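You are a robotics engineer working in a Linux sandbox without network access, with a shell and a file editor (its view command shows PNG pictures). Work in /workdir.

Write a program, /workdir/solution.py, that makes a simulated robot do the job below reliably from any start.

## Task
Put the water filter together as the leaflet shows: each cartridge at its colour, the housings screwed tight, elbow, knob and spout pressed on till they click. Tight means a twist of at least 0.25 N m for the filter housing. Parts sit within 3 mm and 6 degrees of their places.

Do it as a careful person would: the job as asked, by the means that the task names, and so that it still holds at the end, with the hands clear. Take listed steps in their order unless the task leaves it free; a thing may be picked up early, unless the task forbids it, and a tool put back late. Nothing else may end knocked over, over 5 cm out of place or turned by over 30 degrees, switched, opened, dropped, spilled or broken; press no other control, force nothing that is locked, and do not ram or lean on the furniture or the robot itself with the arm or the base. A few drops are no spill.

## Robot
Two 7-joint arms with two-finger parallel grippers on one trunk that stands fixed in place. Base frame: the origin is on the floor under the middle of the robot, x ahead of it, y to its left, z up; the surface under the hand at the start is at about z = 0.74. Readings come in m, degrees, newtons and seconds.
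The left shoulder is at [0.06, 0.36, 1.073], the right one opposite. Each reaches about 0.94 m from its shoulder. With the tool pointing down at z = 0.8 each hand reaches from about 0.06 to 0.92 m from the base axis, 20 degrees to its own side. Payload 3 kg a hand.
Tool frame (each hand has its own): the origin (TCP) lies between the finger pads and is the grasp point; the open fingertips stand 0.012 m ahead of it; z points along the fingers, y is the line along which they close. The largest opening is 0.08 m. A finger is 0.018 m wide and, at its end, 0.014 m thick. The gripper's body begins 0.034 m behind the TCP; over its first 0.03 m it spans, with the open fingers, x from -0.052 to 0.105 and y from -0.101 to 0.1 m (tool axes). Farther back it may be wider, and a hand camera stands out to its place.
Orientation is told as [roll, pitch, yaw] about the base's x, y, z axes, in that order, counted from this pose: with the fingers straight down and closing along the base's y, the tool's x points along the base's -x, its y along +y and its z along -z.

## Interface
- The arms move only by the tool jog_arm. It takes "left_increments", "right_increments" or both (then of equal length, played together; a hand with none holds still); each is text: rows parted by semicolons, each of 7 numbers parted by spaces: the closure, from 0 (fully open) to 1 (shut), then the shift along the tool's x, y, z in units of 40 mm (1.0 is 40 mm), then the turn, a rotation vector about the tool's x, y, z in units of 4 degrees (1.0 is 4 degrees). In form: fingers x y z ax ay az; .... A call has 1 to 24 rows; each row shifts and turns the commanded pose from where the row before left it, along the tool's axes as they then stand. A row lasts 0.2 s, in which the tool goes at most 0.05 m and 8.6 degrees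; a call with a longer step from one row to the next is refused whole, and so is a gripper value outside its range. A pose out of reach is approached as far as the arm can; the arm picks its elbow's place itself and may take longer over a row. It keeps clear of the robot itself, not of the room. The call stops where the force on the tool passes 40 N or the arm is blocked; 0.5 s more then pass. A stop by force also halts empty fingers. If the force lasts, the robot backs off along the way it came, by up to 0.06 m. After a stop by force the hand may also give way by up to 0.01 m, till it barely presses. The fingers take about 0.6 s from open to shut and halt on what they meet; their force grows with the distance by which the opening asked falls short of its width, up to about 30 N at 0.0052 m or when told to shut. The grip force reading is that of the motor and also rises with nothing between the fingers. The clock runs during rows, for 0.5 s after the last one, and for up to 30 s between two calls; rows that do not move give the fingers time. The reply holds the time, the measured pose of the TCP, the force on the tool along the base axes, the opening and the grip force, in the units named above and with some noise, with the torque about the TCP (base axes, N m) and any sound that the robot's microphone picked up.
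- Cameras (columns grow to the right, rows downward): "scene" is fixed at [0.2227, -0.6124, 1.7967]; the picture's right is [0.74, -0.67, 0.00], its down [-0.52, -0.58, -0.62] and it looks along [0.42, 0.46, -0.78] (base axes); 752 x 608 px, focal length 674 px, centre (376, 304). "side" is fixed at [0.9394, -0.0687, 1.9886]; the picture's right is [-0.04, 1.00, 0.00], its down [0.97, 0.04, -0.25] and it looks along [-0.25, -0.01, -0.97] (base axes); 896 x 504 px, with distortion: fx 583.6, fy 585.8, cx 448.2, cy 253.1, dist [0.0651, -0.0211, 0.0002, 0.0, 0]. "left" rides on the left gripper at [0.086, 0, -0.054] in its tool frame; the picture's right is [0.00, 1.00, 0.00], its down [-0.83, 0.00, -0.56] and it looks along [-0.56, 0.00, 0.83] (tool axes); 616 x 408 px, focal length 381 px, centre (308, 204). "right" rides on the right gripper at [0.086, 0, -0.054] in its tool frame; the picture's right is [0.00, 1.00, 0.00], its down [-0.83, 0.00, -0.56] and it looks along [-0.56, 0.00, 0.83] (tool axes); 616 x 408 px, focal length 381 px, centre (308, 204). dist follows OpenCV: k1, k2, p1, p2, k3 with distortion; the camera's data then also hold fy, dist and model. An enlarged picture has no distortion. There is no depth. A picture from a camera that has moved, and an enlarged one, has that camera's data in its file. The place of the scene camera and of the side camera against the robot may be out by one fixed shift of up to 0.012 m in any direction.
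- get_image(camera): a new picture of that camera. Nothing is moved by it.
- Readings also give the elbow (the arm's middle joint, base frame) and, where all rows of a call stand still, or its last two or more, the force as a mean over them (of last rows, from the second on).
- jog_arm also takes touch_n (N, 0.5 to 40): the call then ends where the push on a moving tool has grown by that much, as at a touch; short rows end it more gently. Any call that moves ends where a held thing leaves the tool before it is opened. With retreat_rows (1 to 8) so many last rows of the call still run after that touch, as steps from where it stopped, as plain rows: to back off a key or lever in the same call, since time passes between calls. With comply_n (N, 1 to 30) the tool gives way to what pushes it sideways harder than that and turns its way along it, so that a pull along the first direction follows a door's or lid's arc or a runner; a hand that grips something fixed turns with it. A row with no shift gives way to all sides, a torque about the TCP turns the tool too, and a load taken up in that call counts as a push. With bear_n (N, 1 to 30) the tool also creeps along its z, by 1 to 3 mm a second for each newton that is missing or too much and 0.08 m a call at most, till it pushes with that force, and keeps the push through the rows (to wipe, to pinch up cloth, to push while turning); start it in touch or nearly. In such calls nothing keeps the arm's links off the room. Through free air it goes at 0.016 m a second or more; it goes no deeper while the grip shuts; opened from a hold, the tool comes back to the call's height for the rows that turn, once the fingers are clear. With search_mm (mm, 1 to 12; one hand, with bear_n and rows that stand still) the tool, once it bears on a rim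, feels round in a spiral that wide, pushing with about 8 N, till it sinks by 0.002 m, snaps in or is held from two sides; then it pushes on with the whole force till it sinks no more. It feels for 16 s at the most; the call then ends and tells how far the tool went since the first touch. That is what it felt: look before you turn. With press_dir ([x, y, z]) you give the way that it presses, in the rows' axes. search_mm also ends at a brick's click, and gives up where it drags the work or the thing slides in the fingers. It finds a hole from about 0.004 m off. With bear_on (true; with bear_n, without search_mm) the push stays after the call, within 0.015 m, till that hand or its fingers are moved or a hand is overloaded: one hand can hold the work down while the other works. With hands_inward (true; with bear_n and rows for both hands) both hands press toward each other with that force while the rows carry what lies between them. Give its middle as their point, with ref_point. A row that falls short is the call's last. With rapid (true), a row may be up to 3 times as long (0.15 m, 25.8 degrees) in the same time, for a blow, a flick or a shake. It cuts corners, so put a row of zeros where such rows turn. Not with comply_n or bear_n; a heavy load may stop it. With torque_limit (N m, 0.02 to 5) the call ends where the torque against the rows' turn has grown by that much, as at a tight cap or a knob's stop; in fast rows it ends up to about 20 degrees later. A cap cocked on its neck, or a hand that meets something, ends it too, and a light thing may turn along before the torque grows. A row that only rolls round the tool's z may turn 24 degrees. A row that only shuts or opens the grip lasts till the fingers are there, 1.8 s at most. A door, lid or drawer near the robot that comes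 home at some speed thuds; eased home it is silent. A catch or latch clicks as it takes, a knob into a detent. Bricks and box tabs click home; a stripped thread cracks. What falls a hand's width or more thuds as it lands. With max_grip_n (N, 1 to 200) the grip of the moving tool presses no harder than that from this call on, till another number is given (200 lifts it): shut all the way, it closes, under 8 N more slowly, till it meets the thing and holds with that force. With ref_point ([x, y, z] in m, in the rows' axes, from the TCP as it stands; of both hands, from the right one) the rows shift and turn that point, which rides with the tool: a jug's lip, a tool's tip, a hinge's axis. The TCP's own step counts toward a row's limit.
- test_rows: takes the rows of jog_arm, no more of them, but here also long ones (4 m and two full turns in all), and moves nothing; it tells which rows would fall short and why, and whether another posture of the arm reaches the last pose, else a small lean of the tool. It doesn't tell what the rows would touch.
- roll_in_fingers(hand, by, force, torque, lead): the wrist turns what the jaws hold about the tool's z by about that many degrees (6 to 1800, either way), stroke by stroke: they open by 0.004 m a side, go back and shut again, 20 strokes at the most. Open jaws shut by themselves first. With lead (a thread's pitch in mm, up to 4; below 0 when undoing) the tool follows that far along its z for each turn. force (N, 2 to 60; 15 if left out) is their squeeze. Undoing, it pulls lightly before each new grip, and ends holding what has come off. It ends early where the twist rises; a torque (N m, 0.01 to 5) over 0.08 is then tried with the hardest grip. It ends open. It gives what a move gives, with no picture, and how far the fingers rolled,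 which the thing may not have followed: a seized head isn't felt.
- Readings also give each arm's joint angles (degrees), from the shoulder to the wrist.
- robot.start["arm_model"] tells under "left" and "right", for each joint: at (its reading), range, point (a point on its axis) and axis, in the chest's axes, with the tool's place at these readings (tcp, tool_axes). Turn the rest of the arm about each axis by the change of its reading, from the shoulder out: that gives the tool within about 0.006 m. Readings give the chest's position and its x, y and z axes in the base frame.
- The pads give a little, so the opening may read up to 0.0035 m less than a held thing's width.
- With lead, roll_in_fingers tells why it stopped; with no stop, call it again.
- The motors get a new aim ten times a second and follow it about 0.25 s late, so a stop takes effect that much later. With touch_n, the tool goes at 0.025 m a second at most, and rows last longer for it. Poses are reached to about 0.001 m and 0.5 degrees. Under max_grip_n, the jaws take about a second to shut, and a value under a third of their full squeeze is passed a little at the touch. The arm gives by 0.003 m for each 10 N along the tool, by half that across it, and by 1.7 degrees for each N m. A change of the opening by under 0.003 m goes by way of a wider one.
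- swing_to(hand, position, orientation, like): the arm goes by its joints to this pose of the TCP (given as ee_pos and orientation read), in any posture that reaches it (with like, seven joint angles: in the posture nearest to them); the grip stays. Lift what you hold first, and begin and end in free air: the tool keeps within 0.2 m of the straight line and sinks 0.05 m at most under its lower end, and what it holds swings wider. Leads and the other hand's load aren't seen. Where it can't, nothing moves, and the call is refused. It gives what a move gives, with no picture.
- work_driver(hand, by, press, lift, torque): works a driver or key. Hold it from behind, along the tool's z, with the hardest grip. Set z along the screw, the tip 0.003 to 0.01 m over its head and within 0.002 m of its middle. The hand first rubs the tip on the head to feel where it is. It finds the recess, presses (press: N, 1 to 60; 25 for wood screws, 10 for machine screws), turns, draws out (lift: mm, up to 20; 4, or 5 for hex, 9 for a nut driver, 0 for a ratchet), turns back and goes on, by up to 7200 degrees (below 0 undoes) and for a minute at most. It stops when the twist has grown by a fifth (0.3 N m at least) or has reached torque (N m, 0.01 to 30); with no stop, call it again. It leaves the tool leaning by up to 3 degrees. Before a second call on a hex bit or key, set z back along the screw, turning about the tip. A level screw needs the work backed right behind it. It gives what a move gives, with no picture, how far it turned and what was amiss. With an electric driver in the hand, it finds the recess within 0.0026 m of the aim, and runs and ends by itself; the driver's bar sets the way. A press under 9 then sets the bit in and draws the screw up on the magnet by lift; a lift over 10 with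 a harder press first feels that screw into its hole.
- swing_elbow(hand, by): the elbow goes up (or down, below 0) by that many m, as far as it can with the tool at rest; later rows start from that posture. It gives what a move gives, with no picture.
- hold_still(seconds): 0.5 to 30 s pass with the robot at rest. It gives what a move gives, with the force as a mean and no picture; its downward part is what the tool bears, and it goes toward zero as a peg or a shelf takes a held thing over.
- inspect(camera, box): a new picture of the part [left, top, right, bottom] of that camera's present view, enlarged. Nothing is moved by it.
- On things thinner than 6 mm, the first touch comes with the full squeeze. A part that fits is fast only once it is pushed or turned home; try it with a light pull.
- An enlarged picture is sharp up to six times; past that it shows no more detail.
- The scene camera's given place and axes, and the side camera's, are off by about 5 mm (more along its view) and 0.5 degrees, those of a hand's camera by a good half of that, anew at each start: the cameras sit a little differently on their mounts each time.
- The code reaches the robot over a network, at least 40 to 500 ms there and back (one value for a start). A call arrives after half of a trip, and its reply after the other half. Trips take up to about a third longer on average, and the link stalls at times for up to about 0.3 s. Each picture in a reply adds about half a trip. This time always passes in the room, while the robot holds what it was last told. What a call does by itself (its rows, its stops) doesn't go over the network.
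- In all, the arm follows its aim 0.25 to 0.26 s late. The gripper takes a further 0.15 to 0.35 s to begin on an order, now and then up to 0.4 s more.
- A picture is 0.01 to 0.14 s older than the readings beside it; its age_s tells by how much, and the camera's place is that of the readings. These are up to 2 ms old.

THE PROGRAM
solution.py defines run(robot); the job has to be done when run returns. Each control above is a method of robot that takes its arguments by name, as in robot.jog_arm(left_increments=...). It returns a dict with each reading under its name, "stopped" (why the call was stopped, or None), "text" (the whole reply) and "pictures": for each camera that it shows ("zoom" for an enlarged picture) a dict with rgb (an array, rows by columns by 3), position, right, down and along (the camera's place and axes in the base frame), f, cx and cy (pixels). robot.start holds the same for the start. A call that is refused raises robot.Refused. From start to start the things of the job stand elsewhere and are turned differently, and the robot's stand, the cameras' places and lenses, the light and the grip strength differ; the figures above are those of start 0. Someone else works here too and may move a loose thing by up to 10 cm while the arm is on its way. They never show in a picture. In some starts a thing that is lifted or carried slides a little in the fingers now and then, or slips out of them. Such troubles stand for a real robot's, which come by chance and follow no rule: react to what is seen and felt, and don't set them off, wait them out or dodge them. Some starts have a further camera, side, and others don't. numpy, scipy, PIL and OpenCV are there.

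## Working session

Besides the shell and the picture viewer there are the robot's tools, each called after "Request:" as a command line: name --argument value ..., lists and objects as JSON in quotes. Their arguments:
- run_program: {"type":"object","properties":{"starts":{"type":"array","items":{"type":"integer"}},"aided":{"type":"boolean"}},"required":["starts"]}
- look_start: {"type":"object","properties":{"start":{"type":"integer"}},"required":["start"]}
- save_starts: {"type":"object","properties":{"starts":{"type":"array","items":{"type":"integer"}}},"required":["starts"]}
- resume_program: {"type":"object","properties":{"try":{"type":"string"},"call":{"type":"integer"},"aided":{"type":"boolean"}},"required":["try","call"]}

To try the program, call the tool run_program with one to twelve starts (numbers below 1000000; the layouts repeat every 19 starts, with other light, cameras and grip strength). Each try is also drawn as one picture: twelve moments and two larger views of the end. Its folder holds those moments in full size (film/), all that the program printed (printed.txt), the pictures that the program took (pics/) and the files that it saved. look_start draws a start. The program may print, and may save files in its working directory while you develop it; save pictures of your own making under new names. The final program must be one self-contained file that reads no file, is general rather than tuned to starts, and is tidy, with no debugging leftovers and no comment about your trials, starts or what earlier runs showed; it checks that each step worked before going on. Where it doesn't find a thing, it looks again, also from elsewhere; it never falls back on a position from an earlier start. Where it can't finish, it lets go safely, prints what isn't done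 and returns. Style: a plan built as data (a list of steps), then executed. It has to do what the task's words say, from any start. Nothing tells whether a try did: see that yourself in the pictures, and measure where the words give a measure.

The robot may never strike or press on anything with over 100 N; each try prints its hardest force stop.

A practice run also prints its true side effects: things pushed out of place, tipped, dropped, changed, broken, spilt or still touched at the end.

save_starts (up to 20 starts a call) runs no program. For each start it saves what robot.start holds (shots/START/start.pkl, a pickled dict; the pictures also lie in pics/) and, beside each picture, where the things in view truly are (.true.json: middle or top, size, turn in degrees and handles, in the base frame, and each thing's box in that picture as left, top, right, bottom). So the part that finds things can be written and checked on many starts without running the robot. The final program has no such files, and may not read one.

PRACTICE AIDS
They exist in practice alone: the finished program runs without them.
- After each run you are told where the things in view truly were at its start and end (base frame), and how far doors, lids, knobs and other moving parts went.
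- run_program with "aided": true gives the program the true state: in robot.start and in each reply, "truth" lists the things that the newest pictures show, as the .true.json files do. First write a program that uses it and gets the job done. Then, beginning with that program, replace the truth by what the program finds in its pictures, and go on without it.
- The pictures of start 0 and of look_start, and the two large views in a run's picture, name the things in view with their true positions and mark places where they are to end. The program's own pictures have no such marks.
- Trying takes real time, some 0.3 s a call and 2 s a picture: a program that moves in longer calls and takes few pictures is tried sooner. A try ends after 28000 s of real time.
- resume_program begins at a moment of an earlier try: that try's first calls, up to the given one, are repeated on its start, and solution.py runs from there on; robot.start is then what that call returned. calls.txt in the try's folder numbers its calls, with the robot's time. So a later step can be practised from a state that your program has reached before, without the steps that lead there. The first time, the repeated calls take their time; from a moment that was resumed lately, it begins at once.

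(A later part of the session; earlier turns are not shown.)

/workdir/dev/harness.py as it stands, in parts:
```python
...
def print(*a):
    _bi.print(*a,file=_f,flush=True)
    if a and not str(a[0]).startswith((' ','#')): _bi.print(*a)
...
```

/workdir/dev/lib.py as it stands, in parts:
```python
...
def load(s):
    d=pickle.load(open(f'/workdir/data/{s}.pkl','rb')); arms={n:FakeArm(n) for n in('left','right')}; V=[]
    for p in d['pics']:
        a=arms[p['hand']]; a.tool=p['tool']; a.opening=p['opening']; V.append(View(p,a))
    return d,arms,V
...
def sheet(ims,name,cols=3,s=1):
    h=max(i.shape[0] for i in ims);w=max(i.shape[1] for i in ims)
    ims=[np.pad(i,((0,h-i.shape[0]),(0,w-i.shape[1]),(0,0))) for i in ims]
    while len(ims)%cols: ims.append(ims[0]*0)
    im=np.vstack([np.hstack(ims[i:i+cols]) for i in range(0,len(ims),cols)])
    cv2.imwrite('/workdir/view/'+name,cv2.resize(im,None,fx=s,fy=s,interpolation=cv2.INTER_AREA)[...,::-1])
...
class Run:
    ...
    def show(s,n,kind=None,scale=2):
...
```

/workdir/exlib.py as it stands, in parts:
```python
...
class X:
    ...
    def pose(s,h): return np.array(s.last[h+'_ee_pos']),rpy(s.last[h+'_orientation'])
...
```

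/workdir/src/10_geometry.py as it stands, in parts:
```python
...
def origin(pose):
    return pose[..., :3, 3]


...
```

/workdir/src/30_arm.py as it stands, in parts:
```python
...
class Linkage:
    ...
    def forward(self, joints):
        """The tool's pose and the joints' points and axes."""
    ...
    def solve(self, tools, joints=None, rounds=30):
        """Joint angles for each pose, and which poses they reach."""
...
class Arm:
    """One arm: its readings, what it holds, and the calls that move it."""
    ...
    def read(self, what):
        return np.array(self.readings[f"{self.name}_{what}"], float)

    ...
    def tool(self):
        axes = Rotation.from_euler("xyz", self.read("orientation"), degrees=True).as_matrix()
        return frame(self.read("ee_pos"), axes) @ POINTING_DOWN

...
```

```bash
cd /workdir; cat > dev/t_drift.py <<'E'
from lib import *
np.set_printoptions(precision=0,suppress=True,linewidth=200)
r=sys.argv[1]; h=sys.argv[2]; st,tape=pickle.load(open(f'/workdir/runs/{r}/tape.pkl','rb'))
rd=dict(st); a=Arm(types.SimpleNamespace(start=st),h,rd); last=None
for i,(name,k,rep) in enumerate(tape):
    if not(h+'_increments' in k or k.get('hand')==h) or not int(sys.argv[3])<=i+1<=int(sys.argv[4]): continue
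    rd.update(rep); j,ok=a.linkage.solve(a.tool[None]); J=np.degrees(a.joints); d=J-np.degrees(j[0])
    if last is None or np.abs(d[:5]-last[:5]).max()>7:
        print(i+1,name[:7],origin(a.tool)*1e3,np.array(rep[h+'_orientation']),'J',J,'d',d[[0,2,4]],'dE',(a.read('elbow')-a.linkage.forward(j[0])[1][3])*1e3); last=d
E
cd dev; python t_drift.py 017_start6 left 1 640; echo; python t_drift.py 017_start11 left 1 240
```

```text
1 jog_arm [667. 137. 993.] [0. 0. 0.] J [ 16.  21.   4. 102.  -2.  57.  21.] d [-4.  4. -2.] dE [-0.  8.  0.]
2 jog_arm [ 350.  401. 1120.] [-0. -0.  0.] J [  2. -50.  -8. 154.  -6.  76.  -1.] d [11. -8. -7.] dE [-1. 49. -3.]
10 jog_arm [ 507.   99. 1135.] [ 0.  1. -0.] J [ 14.  -7.  15. 117.   2.  71.  28.] d [-16.  15.   2.] dE [ -3. -10.  -1.]
14 jog_arm [594. -19. 908.] [  0. -19.  -0.] J [ 25.  25.  11. 114. -34.  29.  62.] d [-13.  14. -10.] dE [15. 22. -4.]
18 jog_arm [656.  63. 947.] [ -0.  -6. -56.] J [ -2.  29.  31. 103. -16.  48. -20.] d [-27.  31. -20.] dE [28. 57. -8.]
20 jog_arm [692. -11. 964.] [  0.  16. -22.] J [ 21.  59.  21.  43. -14.  96.  13.] d [ -9.  20. -16.] dE [ 9. 14. -5.]
22 jog_arm [ 649.  180. 1139.] [-0. -1. 67.] J [10. 10.  8. 96. -2. 74. 85.] d [-7.  8. -2.] dE [4. 6. 0.]
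28 jog_arm [ 377.  304. 1120.] [-0.  5.  2.] J [-14. -42.  19. 147.  13.  79.  -1.] d [-23.  19.  12.] dE [ -8. -83.  -6.]
38 jog_arm [ 352.  400. 1124.] [-0.  0.  0.] J [-18. -50.   8. 153.   6.  77. -14.] d [-10.   8.   6.] dE [  7. -43.  -1.]
50 jog_arm [653. 245. 908.] [ 0. -0. 70.] J [-17.  24.  29. 115. -17.  45.  92.] d [-28.  29. -17.] dE [ 9. 55. -5.]
54 jog_arm [711. 223. 813.] [ 0. -0. 70.] J [-10.  44.  25.  99. -25.  43.  97.] d [-22.  25. -25.] dE [ 14.  72. -10.]
95 jog_arm [809. 226. 907.] [-0. -0. 80.] J [ -4.  52.  22.  68. -20.  64.  99.] d [-14.  22. -19.] dE [ 7. 42. -6.]
105 jog_arm [746. -19. 908.] [ -0.   0. -20.] J [ 10.  62.  38.  54. -35.  73.  22.] d [-19.  38. -35.] dE [ 28.  46. -19.]
125 jog_arm [603. 158. 909.] [ -1.  28. -30.] J [-13.  42.  43.  92. -27.  87.   8.] d [-34.  43. -23.] dE [ 36.  89. -25.]
131 jog_arm [631. 212. 807.] [ -0.  20. -30.] J [-18.  48.  40.  98. -36.  68.   7.] d [-34.  40. -31.] dE [ 28. 110. -28.]
138 jog_arm [617. 218. 911.] [ -0.  20. -30.] J [-24.  35.  46. 103. -29.  75.   4.] d [-39.  46. -23.] dE [ 32.  95. -22.]
139 jog_arm [ 746. -104.  906.] [ -0.  20. 150.] J [   2.   71.   60.   63.  -68.   56. -150.] d [-32.  60. -66.] dE [ 61.  89. -57.]
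140 swing_e [ 747. -104.  906.] [  0.  20. 150.] J [  27.   54.   12.   67.  -15.   40. -168.] d [ -8.  12. -13.] dE [14. 19. -2.]
170 jog_arm [752. 224. 909.] [ -2.  -8. -20.] J [ 29.  36. -21.  95.  22.  45. -22.] d [ 19. -22.  18.] dE [ -9. -49.  -8.]
171 jog_arm [748. 388. 910.] [-0. -0. 90.] J [ 32.  43. -43.  92.  33.  58.  69.] d [ 34. -43.  33.] dE [  5. -98. -27.]
172 swing_e [748. 388. 910.] [-0. -0. 90.] J [ 16.  36. -22.  93.  16.  53.  79.] d [ 18. -22.  16.] dE [  2. -49.  -4.]
185 jog_arm [742.  63. 977.] [  -0.   -0. -100.] J [ 13.  42.  15.  72. -11.  68. -71.] d [-10.  15. -11.] dE [11. 28. -1.]
206 jog_arm [566. 437. 909.] [   0.  -10. -160.] J [ -29.   13.   20.  127.   -3.   51. -167.] d [-20.  20.  -6.] dE [-6. 24.  1.]
219 jog_arm [742. -22. 975.] [  0. -10. -40.] J [22. 43. 10. 72. -6. 56. -8.] d [-7. 10. -8.] dE [11. 16. -2.]
239 jog_arm [699. 307. 911.] [ -0. -20. 180.] J [ -19.   43.   32.   83.  -18.   80. -165.] d [-24.  32. -20.] dE [  4.  70. -14.]
253 jog_arm [ 743. -107.  974.] [  0. -20. -50.] J [ 25.  49.  14.  65.  -6.  47. -15.] d [ -9.  13. -13.] dE [13. 22. -1.]
274 jog_arm [ 347.  399. 1126.] [0. 0. 0.] J [ -3. -50.  -3. 153.  -3.  77.  -5.] d [ 4. -3. -3.] dE [-3. 19. -0.]
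321 jog_arm [744.  64. 935.] [ -0.  -0. 100.] J [ 32.  44. -13.  73.  10.  63. 119.] d [-17.  27. -22.] dE [17. 52. 21.]
329 jog_arm [744.  63. 886.] [  0.  -0. 160.] J [  -1.   55.   37.   73.  -33.   64. -162.] d [-25.  37. -33.] dE [ 30.  70. -21.]
331 jog_arm [744.  65. 884.] [ -0.  -0. 102.] J [ 34.  48. -15.  75.  12.  59. 119.] d [-16.  24. -22.] dE [19. 49. 20.]
334 jog_arm [745.  63. 883.] [  0.   0. 160.] J [  -1.   54.   36.   73.  -32.   62. -162.] d [-24.  36. -32.] dE [ 29.  74. -21.]
336 jog_arm [744.  63. 881.] [  0.   0. 101.] J [ 34.  49. -15.  74.  14.  59. 118.] d [-14.  21. -19.] dE [16. 42. 17.]
339 jog_arm [745.  63. 881.] [ -0.  -0. 160.] J [  -0.   54.   35.   73.  -32.   63. -162.] d [-24.  35. -32.] dE [ 28.  70. -23.]
341 jog_arm [745.  64. 881.] [ -0.   0. 101.] J [ 34.  49. -14.  74.  12.  58. 118.] d [-14.  22. -20.] dE [18. 41. 17.]
344 jog_arm [744.  61. 879.] [  0.  -0. -91.] J [ 10.  50.  19.  74. -16.  59. -59.] d [-13.  19. -17.] dE [16. 39. -6.]
373 jog_arm [ 348.  400. 1124.] [-0. -0.  0.] J [-18. -51.   8. 153.   6.  77. -14.] d [-10.   8.   6.] dE [  8. -41.  -4.]
579 jog_arm [493. -19. 917.] [ 12. -29.   4.] J [-68. -36. 114. 129.   5.  28.  56.] d [-116.  116.   54.] dE [-127. -105.  -49.]
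580 swing_e [493. -19. 917.] [ 12. -29.   4.] J [-100.  -18.  145.  126.  -36.   34.   83.] d [-149.  148.   12.] dE [-37. -34.  -1.]
583 jog_arm [502. -78. 917.] [ 11. -29.   4.] J [-95. -27. 143. 116. -24.  37.  78.] d [-148.  146.   20.] dE [-54. -44.  -7.]
584 jog_arm [503. -79. 809.] [ 12. -29.   4.] J [-98. -41. 146. 114. -22.  27.  82.] d [-152.  152.   29.] dE [-70. -51. -16.]
587 jog_arm [518. -70. 781.] [ 12. -30.   3.] J [-100.  -46.  146.  113.  -21.   23.   81.] d [-154.  153.   32.] dE [-70. -55. -18.]
592 jog_arm [523. -69. 993.] [ 12. -29.   4.] J [-92. -21. 138. 113. -24.  44.  71.] d [-143.  140.   16.] dE [-51. -39.  -6.]
593 jog_arm [ 743. -108.  995.] [   0.   60. -149.] J [-115.  -59.  142.   62.  -33.   54.  -84.] d [-162.  146.   30.] dE [-38. -39. -12.]
596 jog_arm [ 741. -108.  917.] [   0.   64. -149.] J [-114.  -68.  139.   61.  -33.   52.  -77.] d [-161.  144.   35.] dE [-42. -41. -19.]
615 jog_arm [ 738. -111.  886.] [   1.   64. -148.] J [-114.  -71.  139.   59.  -33.   52.  -75.] d [-162.  145.   35.] dE [-44. -37. -15.]
616 jog_arm [ 703. -132.  906.] [   1.   64. -148.] J [-109.  -68.  138.   64.  -33.   53.  -74.] d [-160.  143.   35.] dE [-49. -38. -23.]
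620 jog_arm [670. -81. 924.] [   1.   64. -148.] J [-100.  -56.  134.   87.  -40.   45.  -68.] d [-151.  139.   33.] dE [-74. -64. -33.]
621 swing_e [671. -81. 924.] [   1.   64. -148.] J [-117.  -47.  158.   85.  -62.   56.  -60.] d [-168.  164.   11.] dE [-27. -25.  -5.]
624 jog_arm [ 458.  235. 1054.] [ 22.  -4. -51.] J [-113.   36.  139.  151.  -52.   58.    7.] d [-136.  139.  -26.] dE [ 65. 121. -27.]
627 jog_arm [ 440.  253. 1059.] [ 19.  -5. -46.] J [-123.   38.  146.  153.  -45.   58.    7.] d [-143.  146.  -24.] dE [ 51. 106. -21.]
630 jog_arm [ 423.  277. 1066.] [ 16.  -5. -38.] J [-131.   42.  151.  155.  -39.   60.    7.] d [-149.  152.  -22.] dE [ 47. 103. -16.]

1 jog_arm [ 626.  170. 1098.] [0. 0. 0.] J [ 13.   8.   6. 105.  -1.  68.  19.] d [-6.  6. -1.] dE [3. 4. 1.]
2 jog_arm [ 350.  401. 1124.] [-0. -0.  0.] J [  2. -50.  -8. 153.  -6.  77.  -2.] d [10. -8. -6.] dE [-4. 44. -1.]
10 jog_arm [ 504.  100. 1132.] [ 0.  2. -0.] J [ 13.  -7.  16. 117.   3.  71.  28.] d [-17.  16.   2.] dE [ -6. -11.   3.]
14 jog_arm [597. -20. 908.] [  0. -19.   0.] J [ 25.  26.  12. 113. -34.  30.  63.] d [-14.  14. -11.] dE [17. 24. -3.]
16 jog_arm [661.  64. 954.] [  0.  -6. -56.] J [ -2.  29.  31. 102. -16.  48. -20.] d [-28.  31. -20.] dE [ 27.  54. -11.]
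18 jog_arm [686.  -6. 976.] [ -0.  14. -23.] J [ 18.  52.  22.  53. -14.  91.  13.] d [-11.  22. -16.] dE [14. 26. -5.]
20 jog_arm [ 652.  178. 1148.] [-0. -1. 67.] J [10. 10.  9. 94. -3. 75. 86.] d [-8.  9. -2.] dE [-1.  7.  0.]
26 jog_arm [ 381.  303. 1128.] [-0.  4.  2.] J [-15. -42.  20. 145.  14.  80.  -2.] d [-25.  20.  13.] dE [ -7. -89. -13.]
28 jog_arm [ 349.  400. 1125.] [ 0.  0. -0.] J [-18. -50.   8. 153.   6.  77. -15.] d [-11.   8.   7.] dE [  8. -51.  -3.]
46 jog_arm [663. 255. 907.] [ 0. -0. 80.] J [-18.  26.  30. 113. -18.  46. 102.] d [-28.  30. -18.] dE [13. 59. -6.]
50 jog_arm [721. 242. 813.] [-0.  0. 80.] J [-12.  45.  25.  97. -26.  44. 105.] d [-22.  25. -26.] dE [ 12.  70. -12.]
60 jog_arm [746.  64. 908.] [  0.   0. -90.] J [ -9.  59.  52.  71. -46.  70. -47.] d [-32.  52. -46.] dE [ 42.  95. -42.]
61 swing_e [746.  64. 908.] [  0.   0. -90.] J [  9.  48.  21.  73. -17.  62. -58.] d [-14.  21. -17.] dE [19. 40. -7.]
81 jog_arm [815. 308. 906.] [0. 0. 0.] J [ 3. 49.  2. 69. -2. 63.  5.] d [-1.  2. -2.] dE [-2.  3.  4.]
95 jog_arm [745. -21. 906.] [ 0. -0. 60.] J [32. 56. -5. 55.  4. 68. 88.] d [ 3. -5.  5.] dE [-1. -4. -1.]
116 jog_arm [591. 186. 909.] [ -0.  20. -50.] J [ 15.  23.   7. 110. -13.  66. -21.] d [-7.  7. -3.] dE [ 5. 14. -3.]
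130 jog_arm [ 745. -106.  908.] [  0.  19. 150.] J [  15.   59.   32.   64.  -38.   46. -158.] d [-20.  32. -36.] dE [ 35.  48. -17.]
151 jog_arm [726. 387. 909.] [  0.   0. -90.] J [-15.  32.  14. 100. -10.  50. -86.] d [-12.  14.  -9.] dE [ 0. 32. -4.]
164 jog_arm [744.  63. 974.] [ 0. -0. 60.] J [27. 42. -6. 71.  4. 68. 82.] d [ 4. -6.  4.] dE [-4. -9.  1.]
184 jog_arm [ 350.  398. 1123.] [ 0. -0. -0.] J [ 15. -53. -18. 153. -14.  78.   7.] d [ 23. -18. -14.] dE [  0. 102. -12.]
215 jog_arm [ 385.  336. 1033.] [ -4.   2. -84.] J [ 41. -43. -35. 156. -25.  68. -58.] d [ 36. -35. -24.] dE [ 23. 137. -30.]
219 jog_arm [434. 249. 911.] [  0. -10. 160.] J [  87.  -17.  -73.  150.  -23.   48. -166.] d [ 70. -73. -22.] dE [ 27.  90. -14.]
223 jog_arm [414. 192. 863.] [  0. -10. 160.] J [ 104.    9.  -77.  151.   17.   39. -187.] d [ 79. -77.  15.] dE [-22. -45.  -5.]
226 jog_arm [408. 193. 830.] [ -0. -10. 160.] J [  92.   16.  -62.  151.   28.   35. -195.] d [ 67. -62.  27.] dE [-41. -75. -11.]
230 jog_arm [407. 193. 850.] [ -0. -10. 160.] J [ 100.   11.  -71.  152.   20.   37. -189.] d [ 74. -71.  19.] dE [-28. -53.  -6.]
231 jog_arm [406. 195. 975.] [ -0. -10. 160.] J [  83.  -27.  -58.  147.  -24.   61. -155.] d [ 58. -58. -25.] dE [ 59. 112. -22.]
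232 jog_arm [746. -22. 976.] [  0. -10. -40.] J [ 61.  57. -55.  68.  51.  67. -32.] d [ 33. -55.  49.] dE [-44. -88. -44.]
233 swing_e [746. -22. 976.] [  0. -10. -40.] J [ 40.  45. -17.  70.  17.  57. -19.] d [ 12. -17.  14.] dE [-15. -28.  -3.]
```

```bash
cd /workdir; cat > dev/ln <<'E'
#!/bin/bash
# ln RUN A B : log lines of calls A..B
awk -v a=$2 -v b=$3 '$1+0==a{p=1} $1+0>b{p=0} p' /workdir/runs/$1/log.txt | grep -v " get_image \| inspect " | sed -E "s/ +/ /g; s/jog_a //; s/\[ /[/g; s/, /,/g; s/'//g; s/stopped in row ([0-9]+) \((left|right) hand\): /r\1 /; s/; the commanded pose.*//" | cut -c1-${4:-190}
E
chmod +x dev/ln; dev/ln 017_start6 464 475; echo; dev/ln 017_start6 530 533; echo;  dev/ln 017_start6 556 566; cd dev; cat > /tmp/v1.py <<'E'
import sys; sys.path.insert(0,'/workdir/dev')
from lib import *
R=Run('017_start6'); ims=[]
for n in (450,470,526,563):
    e=[e for e in R.events if abs(e['after']['n']-n)<4 and e['kind'] in('watch','see_load')][0]; print(e['after']['n'],e['kind'])
    ims.append(R.show(e['after']['n'],e['kind'],1))
sheet(ims,'a.png',2,0.8)
E
python /tmp/v1.py
```

```text
 464 t645 r (3,0.15) [745.4 -600. 804.8] [12.0,29.3,-71.7] F [-0.13,-0.13,-0.04] M [0.02,-0.03,0.0] w 0.0692 
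 465 t647 r (1,0.15) {touch_n: 8} [746.5 -585.9 779.6] [11.6,29.7,-71.9] F [0.6,1.0,-0.5] M [0.02,0.03,-0.01] w 0.067 
 466 t648 r (1,0.15) {touch_n: 8} [746.3 -583.1 776.9] [11.0,29.7,-72.2] F [-1.0,0.0,0.4] M [0.02,-0.01,0.0] w 0.067 
 467 t650 r (1,0.15) {touch_n: 8} [746.2 -580.7 772.7] [11.1,29.7,-72.2] F [-0.4,0.1,-0.5] M [-0.03,-0.01,-0.04] w 0.067 
 468 t651 r (1,0.15) {touch_n: 8} [747.2 -579.8 770.1] [11.9,29.6,-71.8] F [-0.3,0.0,0.3] M [-0.02,0.02,0.0] w 0.067 
 469 t653 r (1,1.00) {max_grip_n: 200} [746.7 -579.6 769.7] [11.9,29.6,-71.8] F [0.07,-0.24,-0.16] M [0.02,-0.01,0.03] w 0.0551 
 470 t655 r (3,1.00) {touch_n: 15} [746.7 -578.4 799.6] [11.6,29.8,-72.0] F [1.1,-0.2,-1.6] M [-0.02,0.01,-0.03] w 0.0551 
 471 t656 r (5,1.00) [748.1 -577.3 993.9] [11.5,29.7,-72.2] F [-0.5,-0.1,-1.3] M [0.0,0.02,0.0] w 0.0551 
 472 t662 r (24,1.00) [744.6 -107.6 994. ] [0.1,-60.2,110.2] F [-0.3,0.7,-1.2] M [0.0,-0.02,0.01] w 0.0551 
 473 t662 r (1,1.00) [747.1 -107.4 995. ] [-0.5,-59.8,111.2] F [0.0,0.8,-1.0] M [0.03,0.02,-0.01] w 0.0551 
# load housing dtool [-1.4 0.8 0. ] [-0. -0.7 0.3] sup 0.72 err [0.3 -2.2 0.2] tilt 0.5/0 hd 101/-35.0
# base False [0. 0. 0.] 0.52 sup 0.00 err [-0. 1.8 18. ] tilt 0.1/0 hd 1/-90.0
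 475 t668 r (17,1.00) [505.7 -100.9 1134.2] [0.0,1.2,0.0] F [0.3,-0.7,-0.1] M [0.0,0.0,0.0] w 0.0001 [heard: thud,r17 the held thing left the tool
housing screwed tight over the blue cartridge: the housing slipped out

 530 t756 r (1,0.15) {touch_n: 8} [449.9 -127.6 774.3] [-0.3,-29.3,-139.1] F [-0.4,-0.7,0.2] M [-0.02,-0.04,0.02] w 0.0671 
 531 t757 r (1,0.15) {touch_n: 8} [449.5 -129.3 770.3] [-0.3,-29.4,-139.2] F [-0.3,-0.8,0.6] M [-0.01,0.0,0.03] w 0.0671 
 532 t759 r (1,1.00) {max_grip_n: 200} [449.5 -129.2 770.3] [-0.3,-29.4,-139.2] F [0.05,0.22,-0.03] M [-0.01,0.01,-0.01] w 0.055 
 533 t762 r (3,1.00) {touch_n: 15} [451.6 -128.1 806.8] [-0.2,-29.1,-139.2] F [2.1,1.0,4.3] M [-0.02,-0.02,0.03] w 0.0002 ["r3 TOUCH
housing screwed tight over the blue cartridge: the housing slipped out

 556 t800 r (1,0.15) {touch_n: 8} [439.5 -130.3 774.6] [11.5,-28.9,-122.8] F [-0.6,0.6,0.2] M [-0.01,-0.01,0.01] w 0.0675 
 557 t801 r (1,0.15) {touch_n: 8} [439.2 -131.3 770.1] [11.5,-29.4,-123.3] F [0.7,-0.8,-0.2] M [0.0,-0.01,-0.01] w 0.0675 
 558 t802 r (1,1.00) {max_grip_n: 200} [439.2 -131.3 770.1] [11.5,-29.5,-123.3] F [0.07,0.07,0.07] M [-0.01,0.03,0.02] w 0.0553 
 559 t805 r (3,1.00) {touch_n: 15} [438.9 -131.2 799.9] [11.5,-29.2,-123.3] F [0.1,0.7,-0.5] M [0.01,-0.05,0.0] w 0.0535 
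 560 t806 r (5,1.00) [438.5 -131. 995.5] [11.5,-29.2,-123.3] F [0.2,-0.1,-1.6] M [0.03,-0.04,0.0] w 0.0535 
 561 t812 r (24,1.00) [619.9 -117.4 994.3] [23.0,-9.2,57.3] F [-0.6,-0.4,-0.5] M [-0.04,-0.03,0.03] w 0.0536 
 562 t816 r (18,1.00) [746.7 -108.4 994.4] [0.1,60.1,-69.7] F [-0.3,-0.9,-1.7] M [0.05,-0.04,0.02] w 0.0536 
# load housing dtool [-3.7 0. -6.9] [0. -12.9 0. ] sup 0.67 err [4.6 -9.3 -1.7] tilt 12.4/0 hd 120/-137.0
# base True [-1. 0.7 -0. ] 0.83 sup 0.76 err [-1. 2.5 18. ] tilt 0.1/0 hd 1/-90.0
 564 t818 r (1,1.00) [746.6 -107.9 999.9] [0.2,60.0,-69.5] F [-0.4,0.1,-0.8] M [-0.01,0.02,0.0] w 0.0534 
 565 t819 r (3,1.00) [750.4 -120.6 1002. ] [-1.0,72.6,-70.1] F [0.1,-0.7,-1.5] M [0.0,0.0,0.0] w 0.0534 
 566 t821 r (10,1.00) [752. -119.7 922.2] [-0.6,72.9,-69.5] F [0.6,0.4,-0.1] M [-0.01,0.05,0.03] w 0.0 [r9 the held thing left the tool
housing screwed tight over the blue cartridge: the housing slipped out
450 watchTraceback (most recent call last):
  File "/tmp/v1.py", line 5, in <module>
    e=[e for e in R.events if abs(e['after']['n']-n)<4 and e['kind'] in('watch','see_load')][0]; print(e['after']['n'],e['kind'])
      ~~~~~~~~~~~~~~~~~~~~~~~~~~~~~~~~~~~~~~~~~~~~~~~~~~~~~~~~~~~~~~~~~~~~~~~~~~~~~~~~~~~~~~^^^
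IndexError: list index out of range
```

View /workdir/view/a.png

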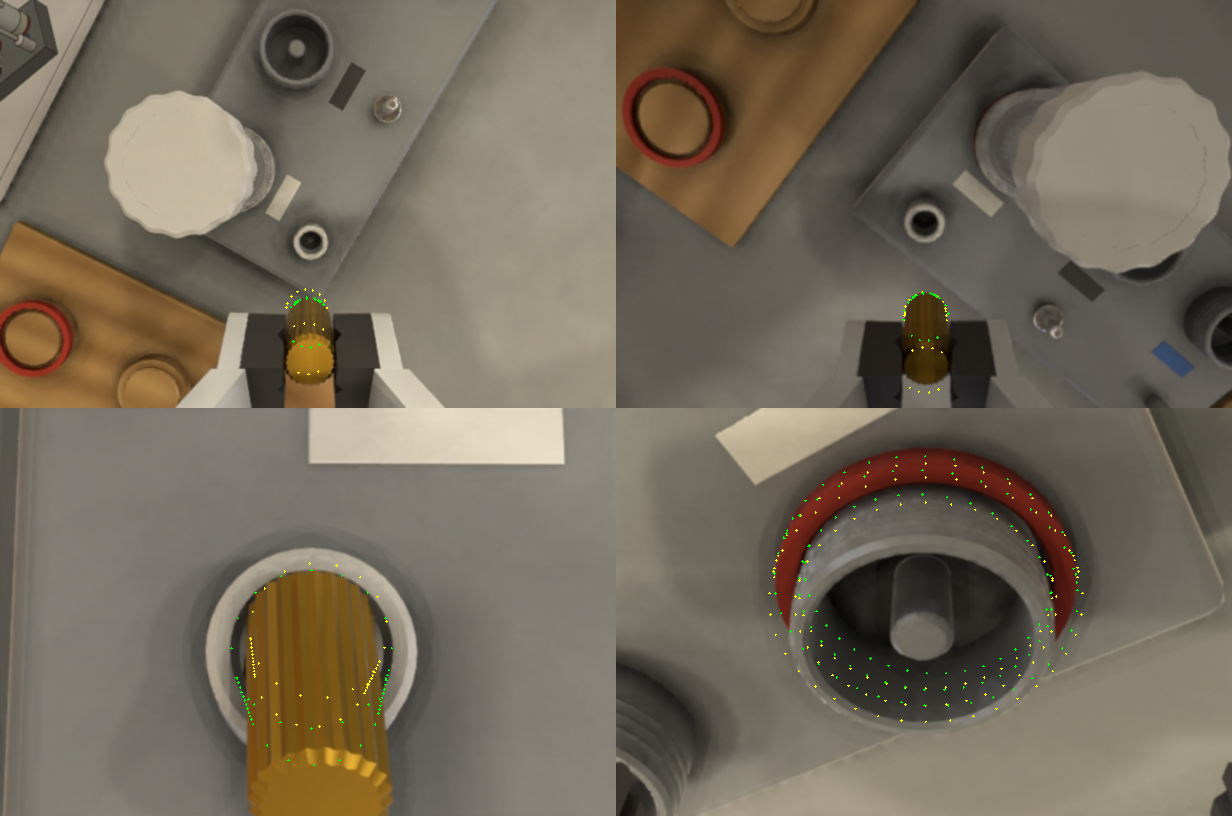

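```bash
cd /workdir; cat > dev/sm <<'E'
#!/bin/bash
# sm RUN FROMSTEP [TOSTEP]: summary with call numbers
awk -v a="# STEP $2 " -v b="# STEP ${3:-99} " 'index($0,a)==1{p=1} index($0,b)==1{p=0} /^ +[0-9]+ /{n=$1; if(p&&/heard|left the tool|limit at|blocked|REFUSED|search_mm/){s=$0; sub(/.* w /,"w ",s); print n,substr(s,1,90)}; next} p&&!/^# base True/{print n,$0}' /workdir/runs/$1/log.txt | sed -E "s/ +/ /g; s/\[ /[/g; s/, /,/g; s/'//g; s/stopped in row ([0-9]+) \((left|right) hand\): /r\1 /; s/; the commanded pose.*//; s/ hd [^ ]*$//; s/# //; s/the force on the tool changed by as much as was asked/TOUCH/; s/cartridge/c/g" | cut -c1-150
E
chmod +x dev/sm; dev/sm 017_start3 0 3 | grep -v "watch\|carried" | head -60; dev/sm 017_start3 5 7 | head -90
```

```text
47 STEP 0 sealing ring over the white neck at call 47 real 156s cpu 36s
47 LEG ring [659.7 252.9 761. ] tilt 0 -> home left p0 a0 t0 r-100/-180 c0.2
65 load ring dtool [0. -0.7 -1.4] [-0.2 -0.4 -0. ] sup 0.74 err [-0. 0.4 0.8] tilt 0.5/1
68 load ring dtool [0. -0.2 0. ] [-0.2 -0.2 -0. ] sup 0.79 err [-0.3 0.7 0.5] tilt 0.3/0
74 load ring dtool [-0.1 -0. -0. ] [0. 0.4 0. ] sup 0.79 err [-0.8 1.1 0.4] tilt 0.1/1
76 load ring dtool [-0. -0. 0.] [0. 0.1 0. ] sup 0.80 err [-0.4 1. 0.9] tilt 0.2/1
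82 load ring dtool [-0.1 0. -0. ] [0. -0.2 0. ] sup 0.80 err [-0.2 1.1 0.8] tilt 0.4/1
86 load ring dtool [0.1 0. -0.2] [-0.1 0.5 -0. ] sup 0.75 err [-0.4 1.4 0.3] tilt 0.5/1
89 load ring dtool [0. -0. 0.1] [0. -0.3 0. ] sup 0.80 err [-0.4 1. 0.6] tilt 0.4/0
95 load ring dtool [-0. -0. 0.] [0.2 1.9 -0. ] sup 0.78 err [0.1 1.5 0.2] tilt 2.2/3
97 load ring dtool [0. -0. 0.] [0.2 0.2 -0. ] sup 0.80 err [-0.3 1.4 0.2] tilt 2.4/3
103 load ring dtool [0. -0. -0.] [0.2 0.6 -0. ] sup 0.79 err [-0.1 1.6 0.6] tilt 0.7/1
104 sealing ring over the white neck: the ring does not go onto its seat
105 setting it aside: the ring sits awkwardly in the fingers
115 STEP 1 sealing ring over the black neck at call 115 real 303s cpu 49s
115 LEG ring [754.9 254.4 761. ] tilt 0 -> home left p0 a0 t0 r-100/-100 c0.2
130 load ring dtool [0. -0.9 -1.3] [0.2 -0.6 0. ] sup 0.73 err [-1.1 -1. 1.2] tilt 0.7/0
133 load ring dtool [0.1 -0.1 -0. ] [-0.2 -0.1 -0. ] sup 0.77 err [-0.7 0.1 0.3] tilt 0.6/1
139 load ring dtool [-0. -0. 0.1] [0. -0.1 0. ] sup 0.76 err [-1.2 -0.3 1. ] tilt 0.3/1
148 STEP 2 sealing ring over the blue neck at call 148 real 363s cpu 54s
148 LEG ring [564.8 251.2 761. ] tilt 0 -> home left p0 a0 t0 r-10/-50 c0.3
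164 load ring dtool [0.1 -0.8 -1.4] [0.1 -0.7 0. ] sup 0.74 err [-0.3 -0.9 0.9] tilt 0.9/0
167 load ring dtool [0.1 -0.2 0. ] [0.1 0.2 0. ] sup 0.77 err [-0.7 -0.4 0.1] tilt 0.2/1
173 load ring dtool [0. -0. 0.1] [-0. 0.3 0. ] sup 0.83 err [-0.2 -1.2 0.3] tilt 0.2/1
251 STEP 5 blue c at its colour at call 251 real 583s cpu 67s
251 LEG blue c [709.5 502.1 756.7] tilt 90 -> home left p0 a60 t30 r-83/50 c1.7
257 watch blue c [703.1 549. 757.8] err [0.1 -1.1 0.2] tilt 89.5/90
268 load blue c dtool [-0.6 -1.8 1. ] [0.2 -1.8 -1.7] sup 0.63 err [-0.7 -1. 1.4] tilt 2.4/179
268 base False [0. 0. 0.] 0.11 sup 0.00 err [-0.4 1.3 17.3] tilt 0.0/0
272 blue c at its colour: the base is not to be seen
275 load blue c dtool [0.2 0.1 0. ] [-0.1 0.2 0.8] sup 0.80 err [0.1 -1.6 1.5] tilt 90.3/88
288 LEG blue c [403.1 98.5 758.1] tilt 90 -> home right p0 a60 t30 r-40/120 c1.2
296 watch blue c [365.8 129.8 758. ] err [-1. 0.1 -0.2] tilt 90.2/90
304 w 0.0 [heard: thud,r17 the held thing left the tool; the c
304 blue c at its colour: the blue c slipped out
315 LEG blue c [518.5 162.8 757.1] tilt 88 -> home right p0 a60 t32 r179/120 c1.7
321 watch blue c [566.6 163.5 757.4] err [0.1 -0.5 -0.4] tilt 89.9/90
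332 load blue c dtool [0.3 -2. 0.3] [0.1 0.3 -1.5] sup 0.72 err [-0. 1.1 -0.2] tilt 1.1/0
332 base False [0. 0. 0.] 0.12 sup 0.00 err [-0.7 1.2 17.3] tilt 0.0/0
337 load blue c dtool [-0.2 0.1 -1.2] [-0. 0.3 0.5] sup 0.80 err [0.4 -0.3 0.7] tilt 0.5/1
344 load blue c dtool [0.1 0.1 -0.4] [-0. 0.4 0.2] sup 0.80 err [0.8 -0.1 0.1] tilt 0.6/0
346 load blue c dtool [-0. -0. -0.] [0. -0.1 -0. ] sup 0.77 err [1.3 -0.7 0.3] tilt 0.5/0
352 w 0.035 [the right tool went since the first touch: [0.0008,-0.0027,-0.0197],stopped
353 load blue c dtool [0.9 1.1 -5.5] [-0.1 4.4 1.1] sup 0.71 err [0.9 -1.5 1.8] tilt 5.0/0
357 load blue c dtool [-0.9 -1. 5.4] [0.1 -4.4 -1. ] sup 0.73 err [0.8 0.2 0.5] tilt 4.6/5
357 base False [0. 0. 0.] 0.37 sup 0.00 err [-2. 7.1 16.5] tilt 0.1/0
362 load blue c dtool [-1.2 0.1 3. ] [-0. -2.4 0.1] sup 0.76 err [1.4 -0.3 0.7] tilt 2.2/2
362 base False [0. 0. 0.] 0.25 sup 0.12 err [1.5 2.6 14.5] tilt 0.0/0
368 load blue c dtool [0.8 0.1 0.7] [-0. -0.2 0.2] sup 0.84 err [0.7 -0.5 -0.8] tilt 0.5/1
368 base False [0. 0. 0.] 0.25 sup 0.16 err [1.5 2.6 14.5] tilt 0.0/0
376 base False [0. 0. 0.] 0.25 sup 0.14 err [1.5 2.6 14.5] tilt 0.0/0
377 watch blue c [695.2 -55.6 771.7] err [0.1 0.4 -1.8] tilt 0.0/0
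377 carried blue c (array([2. ,0. ,33.9]),True)
377 STEP 6 housing screwed tight over the white c at call 377 real 995s cpu 86s
377 LEG housing [655.6 -298.8 802.4] tilt 0 -> home right p0 a10 t10 r180/40 c0.1
383 watch housing [653.6 -297.8 745.8] err [-2.4 0.2 -2.5] tilt 0.0/0
392 load housing dtool [2.6 -0.5 -4. ] [-0.1 0.4 0.1] sup 0.52 err [-0.5 -1.4 1.3] tilt 0.4/0
395 load housing dtool [-0.3 -0.1 0.7] [0.1 -0.6 -0.1] sup 0.66 err [-0.8 -1.2 0.7] tilt 0.8/1
401 load housing dtool [0.1 -0. 0. ] [0. 0.1 -0. ] sup 0.69 err [-0.4 -1.1 0.5] tilt 0.1/0
403 load housing dtool [0. 0. -0.] [0. 0. -0.] sup 0.66 err [-0.9 -1.1 0.8] tilt 0.1/0
408 w 0.0558 [the right tool went since the first touch: [-0.0014,-0.0044,-0.0062],stopp
409 load housing dtool [0.2 0.1 -0. ] [-0.1 0.1 0.1] sup 0.72 err [-0.4 -0.6 0.4] tilt 0.3/0
410 housing screwed tight over the white c: drawing back: r2 TOUCH
414 load housing dtool [-0. 0.1 0. ] [-0.3 -0.1 0.3] sup 0.59 err [-0.4 -1.4 0.1] tilt 0.4/0
427 LEG housing [438.9 -39.5 791.5] tilt 0 -> home left p0 a0 t0 r40/-109 c0.0
435 watch housing [440.6 -39.1 737.8] err [1.6 -0.1 -2.5] tilt 0.0/0
446 load housing dtool [0.7 -1.1 -2.8] [0.5 0.3 -0. ] sup 0.56 err [-1.1 -0.5 0.7] tilt 0.6/0
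449 load housing dtool [0.2 -0.1 -0.3] [-0.1 -0.1 0. ] sup 0.67 err [-1.1 0.2 1.1] tilt 0.3/1
456 load housing dtool [0.6 -0.1 -0. ] [-0.1 0.3 0. ] sup 0.73 err [-1.3 0.6 0.7] tilt 0.5/0
457 housing screwed tight over the white c: drawing back: r2 TOUCH
461 load housing dtool [0.5 -0.1 0. ] [-0.3 0. 0. ] sup 0.42 err [-1.5 -0.1 1.2] tilt 0.5/0
475 LEG housing [401.3 99. 791.5] tilt 0 -> home left p0 a-10 t10 r-40/-19 c0.0
481 watch housing [402. 98.6 737.8] err [1. -1.5 -2.4] tilt 0.0/0
490 load housing dtool [1.7 -0.1 -2.4] [-0.3 0.3 -0.4] sup 0.55 err [-0.4 -1.3 0.4] tilt 0.8/1
493 load housing dtool [0. -0. -0.3] [-0.2 0.1 -0.2] sup 0.65 err [-0. -1.3 0.7] tilt 0.4/1
500 load housing dtool [0.6 0. 0.2] [-0. 0.4 -0. ] sup 0.70 err [-0.4 -1.4 0.4] tilt 0.5/0
501 housing screwed tight over the white c: drawing back: r2 TOUCH
505 load housing dtool [0.2 1.1 0.4] [-0.5 -0.2 -0.5] sup 0.36 err [-0. -1.5 1. ] tilt 0.6/2
518 LEG housing [400.4 102.3 791.6] tilt 0 -> home left p0 a-10 t10 r-40/-19 c0.0
524 watch housing [400.6 101.9 737.9] err [0.7 -1.1 -2.3] tilt 0.0/0
534 load housing dtool [-0.5 -0.3 -0.8] [-0.3 -0.2 -0.3] sup 0.49 err [1.3 -0.6 -2. ] tilt 0.6/0
534 base False [0. 0. 0.] 0.94 sup 0.08 err [2.4 -13.8 14.6] tilt 0.0/0
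541 load housing dtool [1.4 -0.9 -0.6] [0.3 0.6 0.3] sup 0.65 err [-0.5 -0.8 -1.1] tilt 0.7/1
548 load housing dtool [0.5 0.1 -0.6] [-0.1 0.2 -0.1] sup 0.72 err [-0.7 -0.9 -0. ] tilt 0.5/0
556 watch housing [690.6 127.3 787.6] err [-0.4 -0.8 -0.7] tilt 0.1/0
556 carried housing (array([0.4,0.1,46.8]),True)
600 watch housing [689.9 127.6 779. ] err [-0.1 -0.5 -0.2] tilt 0.1/0
```

```bash
cd /workdir; dev/ln 017_start3 66 98 150 | sed -E 's/ M \[[^]]*\]//; s/ hd [^ ]*$//; s/\(1,1.00\) //' | grep -v "# load"; dev/sm 017_start11 12 | head -30;  dev/sm 017_start5 12 | head -40
```

```text
 66 t121 l (2,1.00) [693.6 111.8 908.4] [-0.3,0.5,-179.9] F [0.6,-0.5,1.0] w 0.0537 
 67 t123 l (9,1.00) [694.7 112.7 824.7] [-0.3,0.5,-179.9] F [0.21,0.17,-0.05] w 0.0537 
# base True [-0.3 0. -0.1] 0.15 sup 0.61 err [-0.6 2. 17.2] tilt 0.1/0
 69 t126 l {touch_n: 4} [694.9 112.7 820.5] [-0.3,0.5,-179.9] F [0.2,0.0,1.1] w 0.0537 
 70 t127 l {touch_n: 4} [694.4 112.4 813.6] [0.0,0.8,-179.9] F [0.5,-0.4,-0.5] w 0.0537 
 71 t127 l {touch_n: 4} [693.7 111.7 809.5] [0.0,0.8,-179.9] F [0.7,-0.3,0.3] w 0.0537 
 72 t128 l {touch_n: 4} [693.6 112.5 802.9] [-0.3,0.4,-179.9] F [0.6,0.7,0.8] w 0.0537 
 73 t130 l (2,1.00) {touch_n: 3} [694.3 112.1 800.6] [-0.4,0.4,-179.9] F [0.3,0.1,-0.2] w 0.0537 ["r2 TOUCH
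# base True [-0.3 -0.1 0. ] 0.04 sup 0.77 err [-0.9 1.8 17.2] tilt 0.1/0
 75 t133 l (5,1.00) {touch_n: 10} [694.7 113. 825.1] [-0.3,0.4,-179.9] F [-0.03,0.03,0.06] w 0.0537 
# base True [0.3 -0.2 -0. ] 0.08 sup 0.65 err [-0.7 1.7 17.2] tilt 0.1/0
 77 t135 l {touch_n: 4} [694.3 111.8 819. ] [-0.4,0.4,-179.8] F [0.0,0.0,-0.4] w 0.0537 
 78 t136 l {touch_n: 4} [694.6 111.7 813.2] [-0.3,0.4,-179.8] F [-0.4,-0.8,0.5] w 0.0537 
 79 t136 l {touch_n: 4} [694.6 111.5 808.8] [0.1,0.1,-179.9] F [0.3,-0.3,0.3] w 0.0537 
 80 t137 l {touch_n: 4} [694.9 111.8 802.5] [0.1,0.1,-179.8] F [0.1,-0.7,0.0] w 0.0537 
 81 t138 l (2,1.00) {touch_n: 3} [695. 112.1 801. ] [0.1,0.1,-179.8] F [-0.2,-0.3,1.2] w 0.0537 ["r2 TOUCH
# base True [-0.2 0.1 0. ] 0.04 sup 0.75 err [-0.9 1.8 17.2] tilt 0.1/0
 83 t142 l (4,1.00) {touch_n: 10} [694.1 111.8 824.6] [0.1,0.1,-179.9] F [0.06,0.24,-0.01] w 0.0537 
 84 t143 l (2,1.00) [694.6 111.4 907.3] [0.1,0.0,-179.8] F [0.0,0.3,-0.9] w 0.0537 
 85 t144 l (2,1.00) [694.7 111.4 907.3] [-0.3,0.4,-179.9] F [-1.0,0.2,-0.2] w 0.0536 
# base True [0.5 0.2 -0. ] 0.20 sup 0.68 err [-0.4 2. 17.2] tilt 0.1/0
 87 t146 l (2,1.00) [694.6 112.8 907.4] [0.1,0.1,-179.9] F [0.3,0.2,-0.5] w 0.0536 
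 88 t148 l (9,1.00) [694.7 113. 824.7] [-0.2,-0.3,-179.9] F [0.14,-0.06,-0.17] w 0.0536 
# base True [-0.5 -0. 0. ] 0.10 sup 0.65 err [-0.9 2. 17.2] tilt 0.1/0
 90 t151 l {touch_n: 4} [694.6 113.2 818.5] [-0.6,0.0,-179.8] F [-0.4,0.7,-0.1] w 0.0536 
 91 t152 l {touch_n: 4} [694.1 112. 814.2] [-0.3,-0.1,-179.9] F [-0.2,-0.5,0.3] w 0.0536 
 92 t153 l {touch_n: 4} [694.2 112.4 808.8] [-0.2,-0.3,-179.8] F [0.4,0.6,-0.1] w 0.0536 
 93 t154 l {touch_n: 4} [693.9 112.2 802.5] [-0.3,0.5,-179.8] F [-0.7,-0.1,-0.2] w 0.0536 
 94 t155 l (2,1.00) {touch_n: 3} [694.2 112.5 800.4] [-0.3,0.4,-179.8] F [-0.9,-0.1,-0.2] w 0.0536 ["r2 TOUCH
# base True [0.3 0.1 -0. ] 0.06 sup 0.75 err [-0.7 2. 17.2] tilt 0.1/0
 96 t158 l (5,1.00) {touch_n: 10} [693.8 112.4 824.4] [-0.3,0.4,-179.8] F [0.02,0.09,0.28] w 0.0536 
# base True [-0. -0.1 -0. ] 0.09 sup 0.67 err [-0.7 2. 17.2] tilt 0.1/0
 98 t160 l {touch_n: 4} [695.1 113.1 819.1] [0.0,-0.9,-179.8] F [-0.4,0.4,0.1] w 0.0536 
704 STEP 12 spout clicked onto its post at call 704 real 2054s cpu 100s
704 LEG spout [837.7 -278.1 755.2] tilt 95 -> seat right p1 a-90 t7 r167/-80 c7.7
710 watch spout [765.6 -288.1 765. ] err [-0.9 0.2 0.8] tilt 95.4/96
721 load spout dtool [0.3 1.8 -0.4] [-0. -0.4 -1.2] sup 0.46 err [-0.3 -0.4 -1.4] tilt 1.4/1
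724 load spout dtool [-0. 0. -0.2] [0.1 -0.1 0.1] sup 0.67 err [0.2 -1.1 -1.2] tilt 0.0/2
730 load spout dtool [-0.1 -0.1 0.1] [0. 0. 0.2] sup 0.70 err [-0.4 -1.1 -2.1] tilt 0.2/2
732 load spout dtool [-0.1 -0.2 -0.2] [0. -0.2 0.3] sup 0.68 err [0.5 -1.3 -1.2] tilt 0.5/2
739 w 0.0085 [the right tool went since the first touch: [0.0002,-0.0039,-0.022],heard: 
740 load spout dtool [-1.7 0.1 4. ] [0. 4.4 -0. ] sup 0.65 err [1.1 -2.6 -3. ] tilt 5.3/0
741 spout clicked onto its post: drawing back: r1 TOUCH
743 w 0.0085 [heard: pop]
745 load spout dtool [-0.1 -0.5 -5.9] [0.2 -6.7 0.6] sup 0.54 err [2.5 -2.2 1.2] tilt 98.7/97
758 LEG spout [499.6 -80.3 751.9] tilt 95 -> seat right p1 a60 t35 r140/90 c6.5
764 watch spout [569.6 -108.6 757.3] err [2.7 -1.7 0.5] tilt 96.8/94
775 load spout dtool [-4.1 0.2 3.7] [-0.1 -5.3 0. ] sup 0.39 err [-0.6 -0.4 -2.5] tilt 5.6/2
775 base False [0. 0. 0.] 0.19 sup 0.00 err [1. 3.7 17.4] tilt 0.1/0
779 spout clicked onto its post: the base is not to be seen
782 load spout dtool [-4.8 0.2 4.3] [0. -4.3 0. ] sup 0.47 err [-1.6 0.1 -1. ] tilt 87.7/95
795 LEG spout [499.8 -80.9 750.9] tilt 94 -> seat right p1 a60 t34 r39/90 c6.2
801 watch spout [459.7 -144.2 758.5] err [-2.3 -0.9 2.2] tilt 96.1/94
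810 load spout dtool [-1.3 -0.3 1.5] [-0. -1.3 -0.4] sup 0.38 err [-1.2 -2.4 -2.4] tilt 1.4/2
810 base False [0. 0. 0.] 0.19 sup 0.00 err [1. 3.7 17.4] tilt 0.1/0
814 spout clicked onto its post: the base is not to be seen
817 load spout dtool [-3.9 1.2 6.1] [-0.1 -6.3 0.9] sup 0.48 err [-2.6 -0.4 2.5] tilt 85.8/92
830 LEG spout [500.1 -79.1 750.4] tilt 94 -> seat right p1 a60 t34 r40/90 c6.3
836 watch spout [460.8 -142.8 757.1] err [-2.8 -1.1 1.6] tilt 95.7/94
846 load spout dtool [-0.3 -0.7 0.6] [0.1 -0.3 -0.6] sup 0.38 err [-1.1 -0.6 -3.1] tilt 0.7/2
846 base False [0. 0. 0.] 0.19 sup 0.00 err [1. 3.7 17.4] tilt 0.1/0
850 spout clicked onto its post: the base is not to be seen
853 load spout dtool [-4. 1.5 7. ] [-0.1 -5.2 1.3] sup 0.49 err [-2.3 -0.9 -1.1] tilt 86.8/91
946 STEP 12 spout clicked onto its post at call 946 real 2670s cpu 97s
946 LEG spout [856.2 -123. 752.5] tilt 95 -> seat right p2 a-75 t20 r23/150 c7.7
953 watch spout [911.8 -73.7 757.6] err [3.3 0.9 -0.3] tilt 94.7/95
962 load spout dtool [2.9 -0.5 7.9] [0.1 5.8 0.5] sup 0.20 err [-7.6 5.3 -6.1] tilt 6.0/43
962 base False [0. 0. 0.] 0.09 sup 0.00 err [-0.3 1.9 16.7] tilt 0.0/0
963 w 0.0001 [heard: thud,r23 the held thing left the tool; th
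963 spout clicked onto its post: the spout slipped out
973 LEG spout [429.5 -122.8 754.3] tilt 97 -> home left p1 a60 t38 r-123/10 c2.5
981 watch spout [489.6 -79.1 764.3] err [0.8 2.3 0.1] tilt 99.5/98
988 spout clicked onto its post: the spout slipped out
1001 LEG spout [432.5 -125.7 755.5] tilt 98 -> home left p1 a60 t38 r-119/10 c2.4
1009 watch spout [489.7 -77.2 764.7] err [1.3 2.1 0.2] tilt 99.9/98
1019 load spout dtool [-6.7 -0.1 1.2] [-0. -4.4 -0.2] sup 0.53 err [-0.8 -0.7 2.6] tilt 4.4/2
1019 base False [0. 0. 0.] 0.09 sup 0.00 err [-0.3 1.9 16.7] tilt 0.0/0
1023 spout clicked onto its post: the base is not to be seen
1027 load spout dtool [-1.1 -0.4 0.9] [0.1 -1.1 -0.2] sup 0.47 err [0.9 -2.5 0.9] tilt 90.6/94
1042 LEG spout [397.4 64.1 750.2] tilt 95 -> home left p1 a60 t35 r-40/0 c2.8
1048 watch spout [357.9 127.2 757.9] err [-2.5 0.8 -0.1] tilt 95.8/94
1059 load spout dtool [-4.9 -0.7 4.9] [0. -5.7 -0.6] sup 0.61 err [0.1 -0.9 -1.3] tilt 5.8/2
1059 base False [0. 0. 0.] 0.09 sup 0.00 err [-0.3 1.9 16.7] tilt 0.0/0
1064 spout clicked onto its post: the base is not to be seen
1067 load spout dtool [3.5 0.4 -3.1] [0. 3.2 0.4] sup 0.57 err [-3. 0.8 1.1] tilt 95.1/96
1081 LEG spout [399.2 60.4 750.5] tilt 94 -> home left p1 a60 t35 r-40/0 c2.7
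1087 watch spout [360.3 123.7 756.6] err [-2.1 1.2 -0.6] tilt 95.1/94
1096 load spout dtool [-0.1 -0.5 1.3] [0. -0.9 -0.4] sup 0.72 err [0.9 -0.5 -3.3] tilt 0.9/1
1096 base False [0. 0. 0.] 0.09 sup 0.00 err [-0.3 1.9 16.7] tilt 0.0/0
1100 spout clicked onto its post: the base is not to be seen
1103 load spout dtool [0.5 0.8 -0.1] [-0. 3.5 0.6] sup 0.54 err [-3.3 2. -4.1] tilt 95.6/92
1117 LEG spout [402.7 58.6 750.6] tilt 95 -> home left p1 a60 t35 r-40/0 c2.8
1123 watch spout [363.1 121.7 756.6] err [-3. 1.4 -0.7] tilt 95.4/94
1132 load spout dtool [0.3 -0.4 0.4] [0.2 1.2 -0.2] sup 0.69 err [1.8 -1.1 -3.2] tilt 1.5/1
1132 base False [0. 0. 0.] 0.09 sup 0.00 err [-0.3 1.9 16.7] tilt 0.0/0
1136 spout clicked onto its post: the base is not to be seen
1140 load spout dtool [-0.8 0.4 1.1] [-0. -1. 0.4] sup 0.57 err [-3.4 0.7 -0.2] tilt 90.9/90
1154 LEG spout [399.7 59.9 750.7] tilt 94 -> home left p1 a60 t35 r-40/0 c2.7
1160 watch spout [360.1 122.9 757.9] err [-2.9 0.8 -0.1] tilt 95.9/94
1170 load spout dtool [0.9 -0.9 -1.9] [0.1 3.1 -0.7] sup 0.52 err [1.8 -1. -2. ] tilt 3.1/2
1170 base False [0. 0. 0.] 0.09 sup 0.00 err [-0.3 1.9 16.7] tilt 0.0/0
1175 spout clicked onto its post: the base is not to be seen
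1178 load spout dtool [3.2 -1.1 -3.5] [0.1 4.7 -0.8] sup 0.46 err [-3.9 1.5 -1.8] tilt 96.6/87
```

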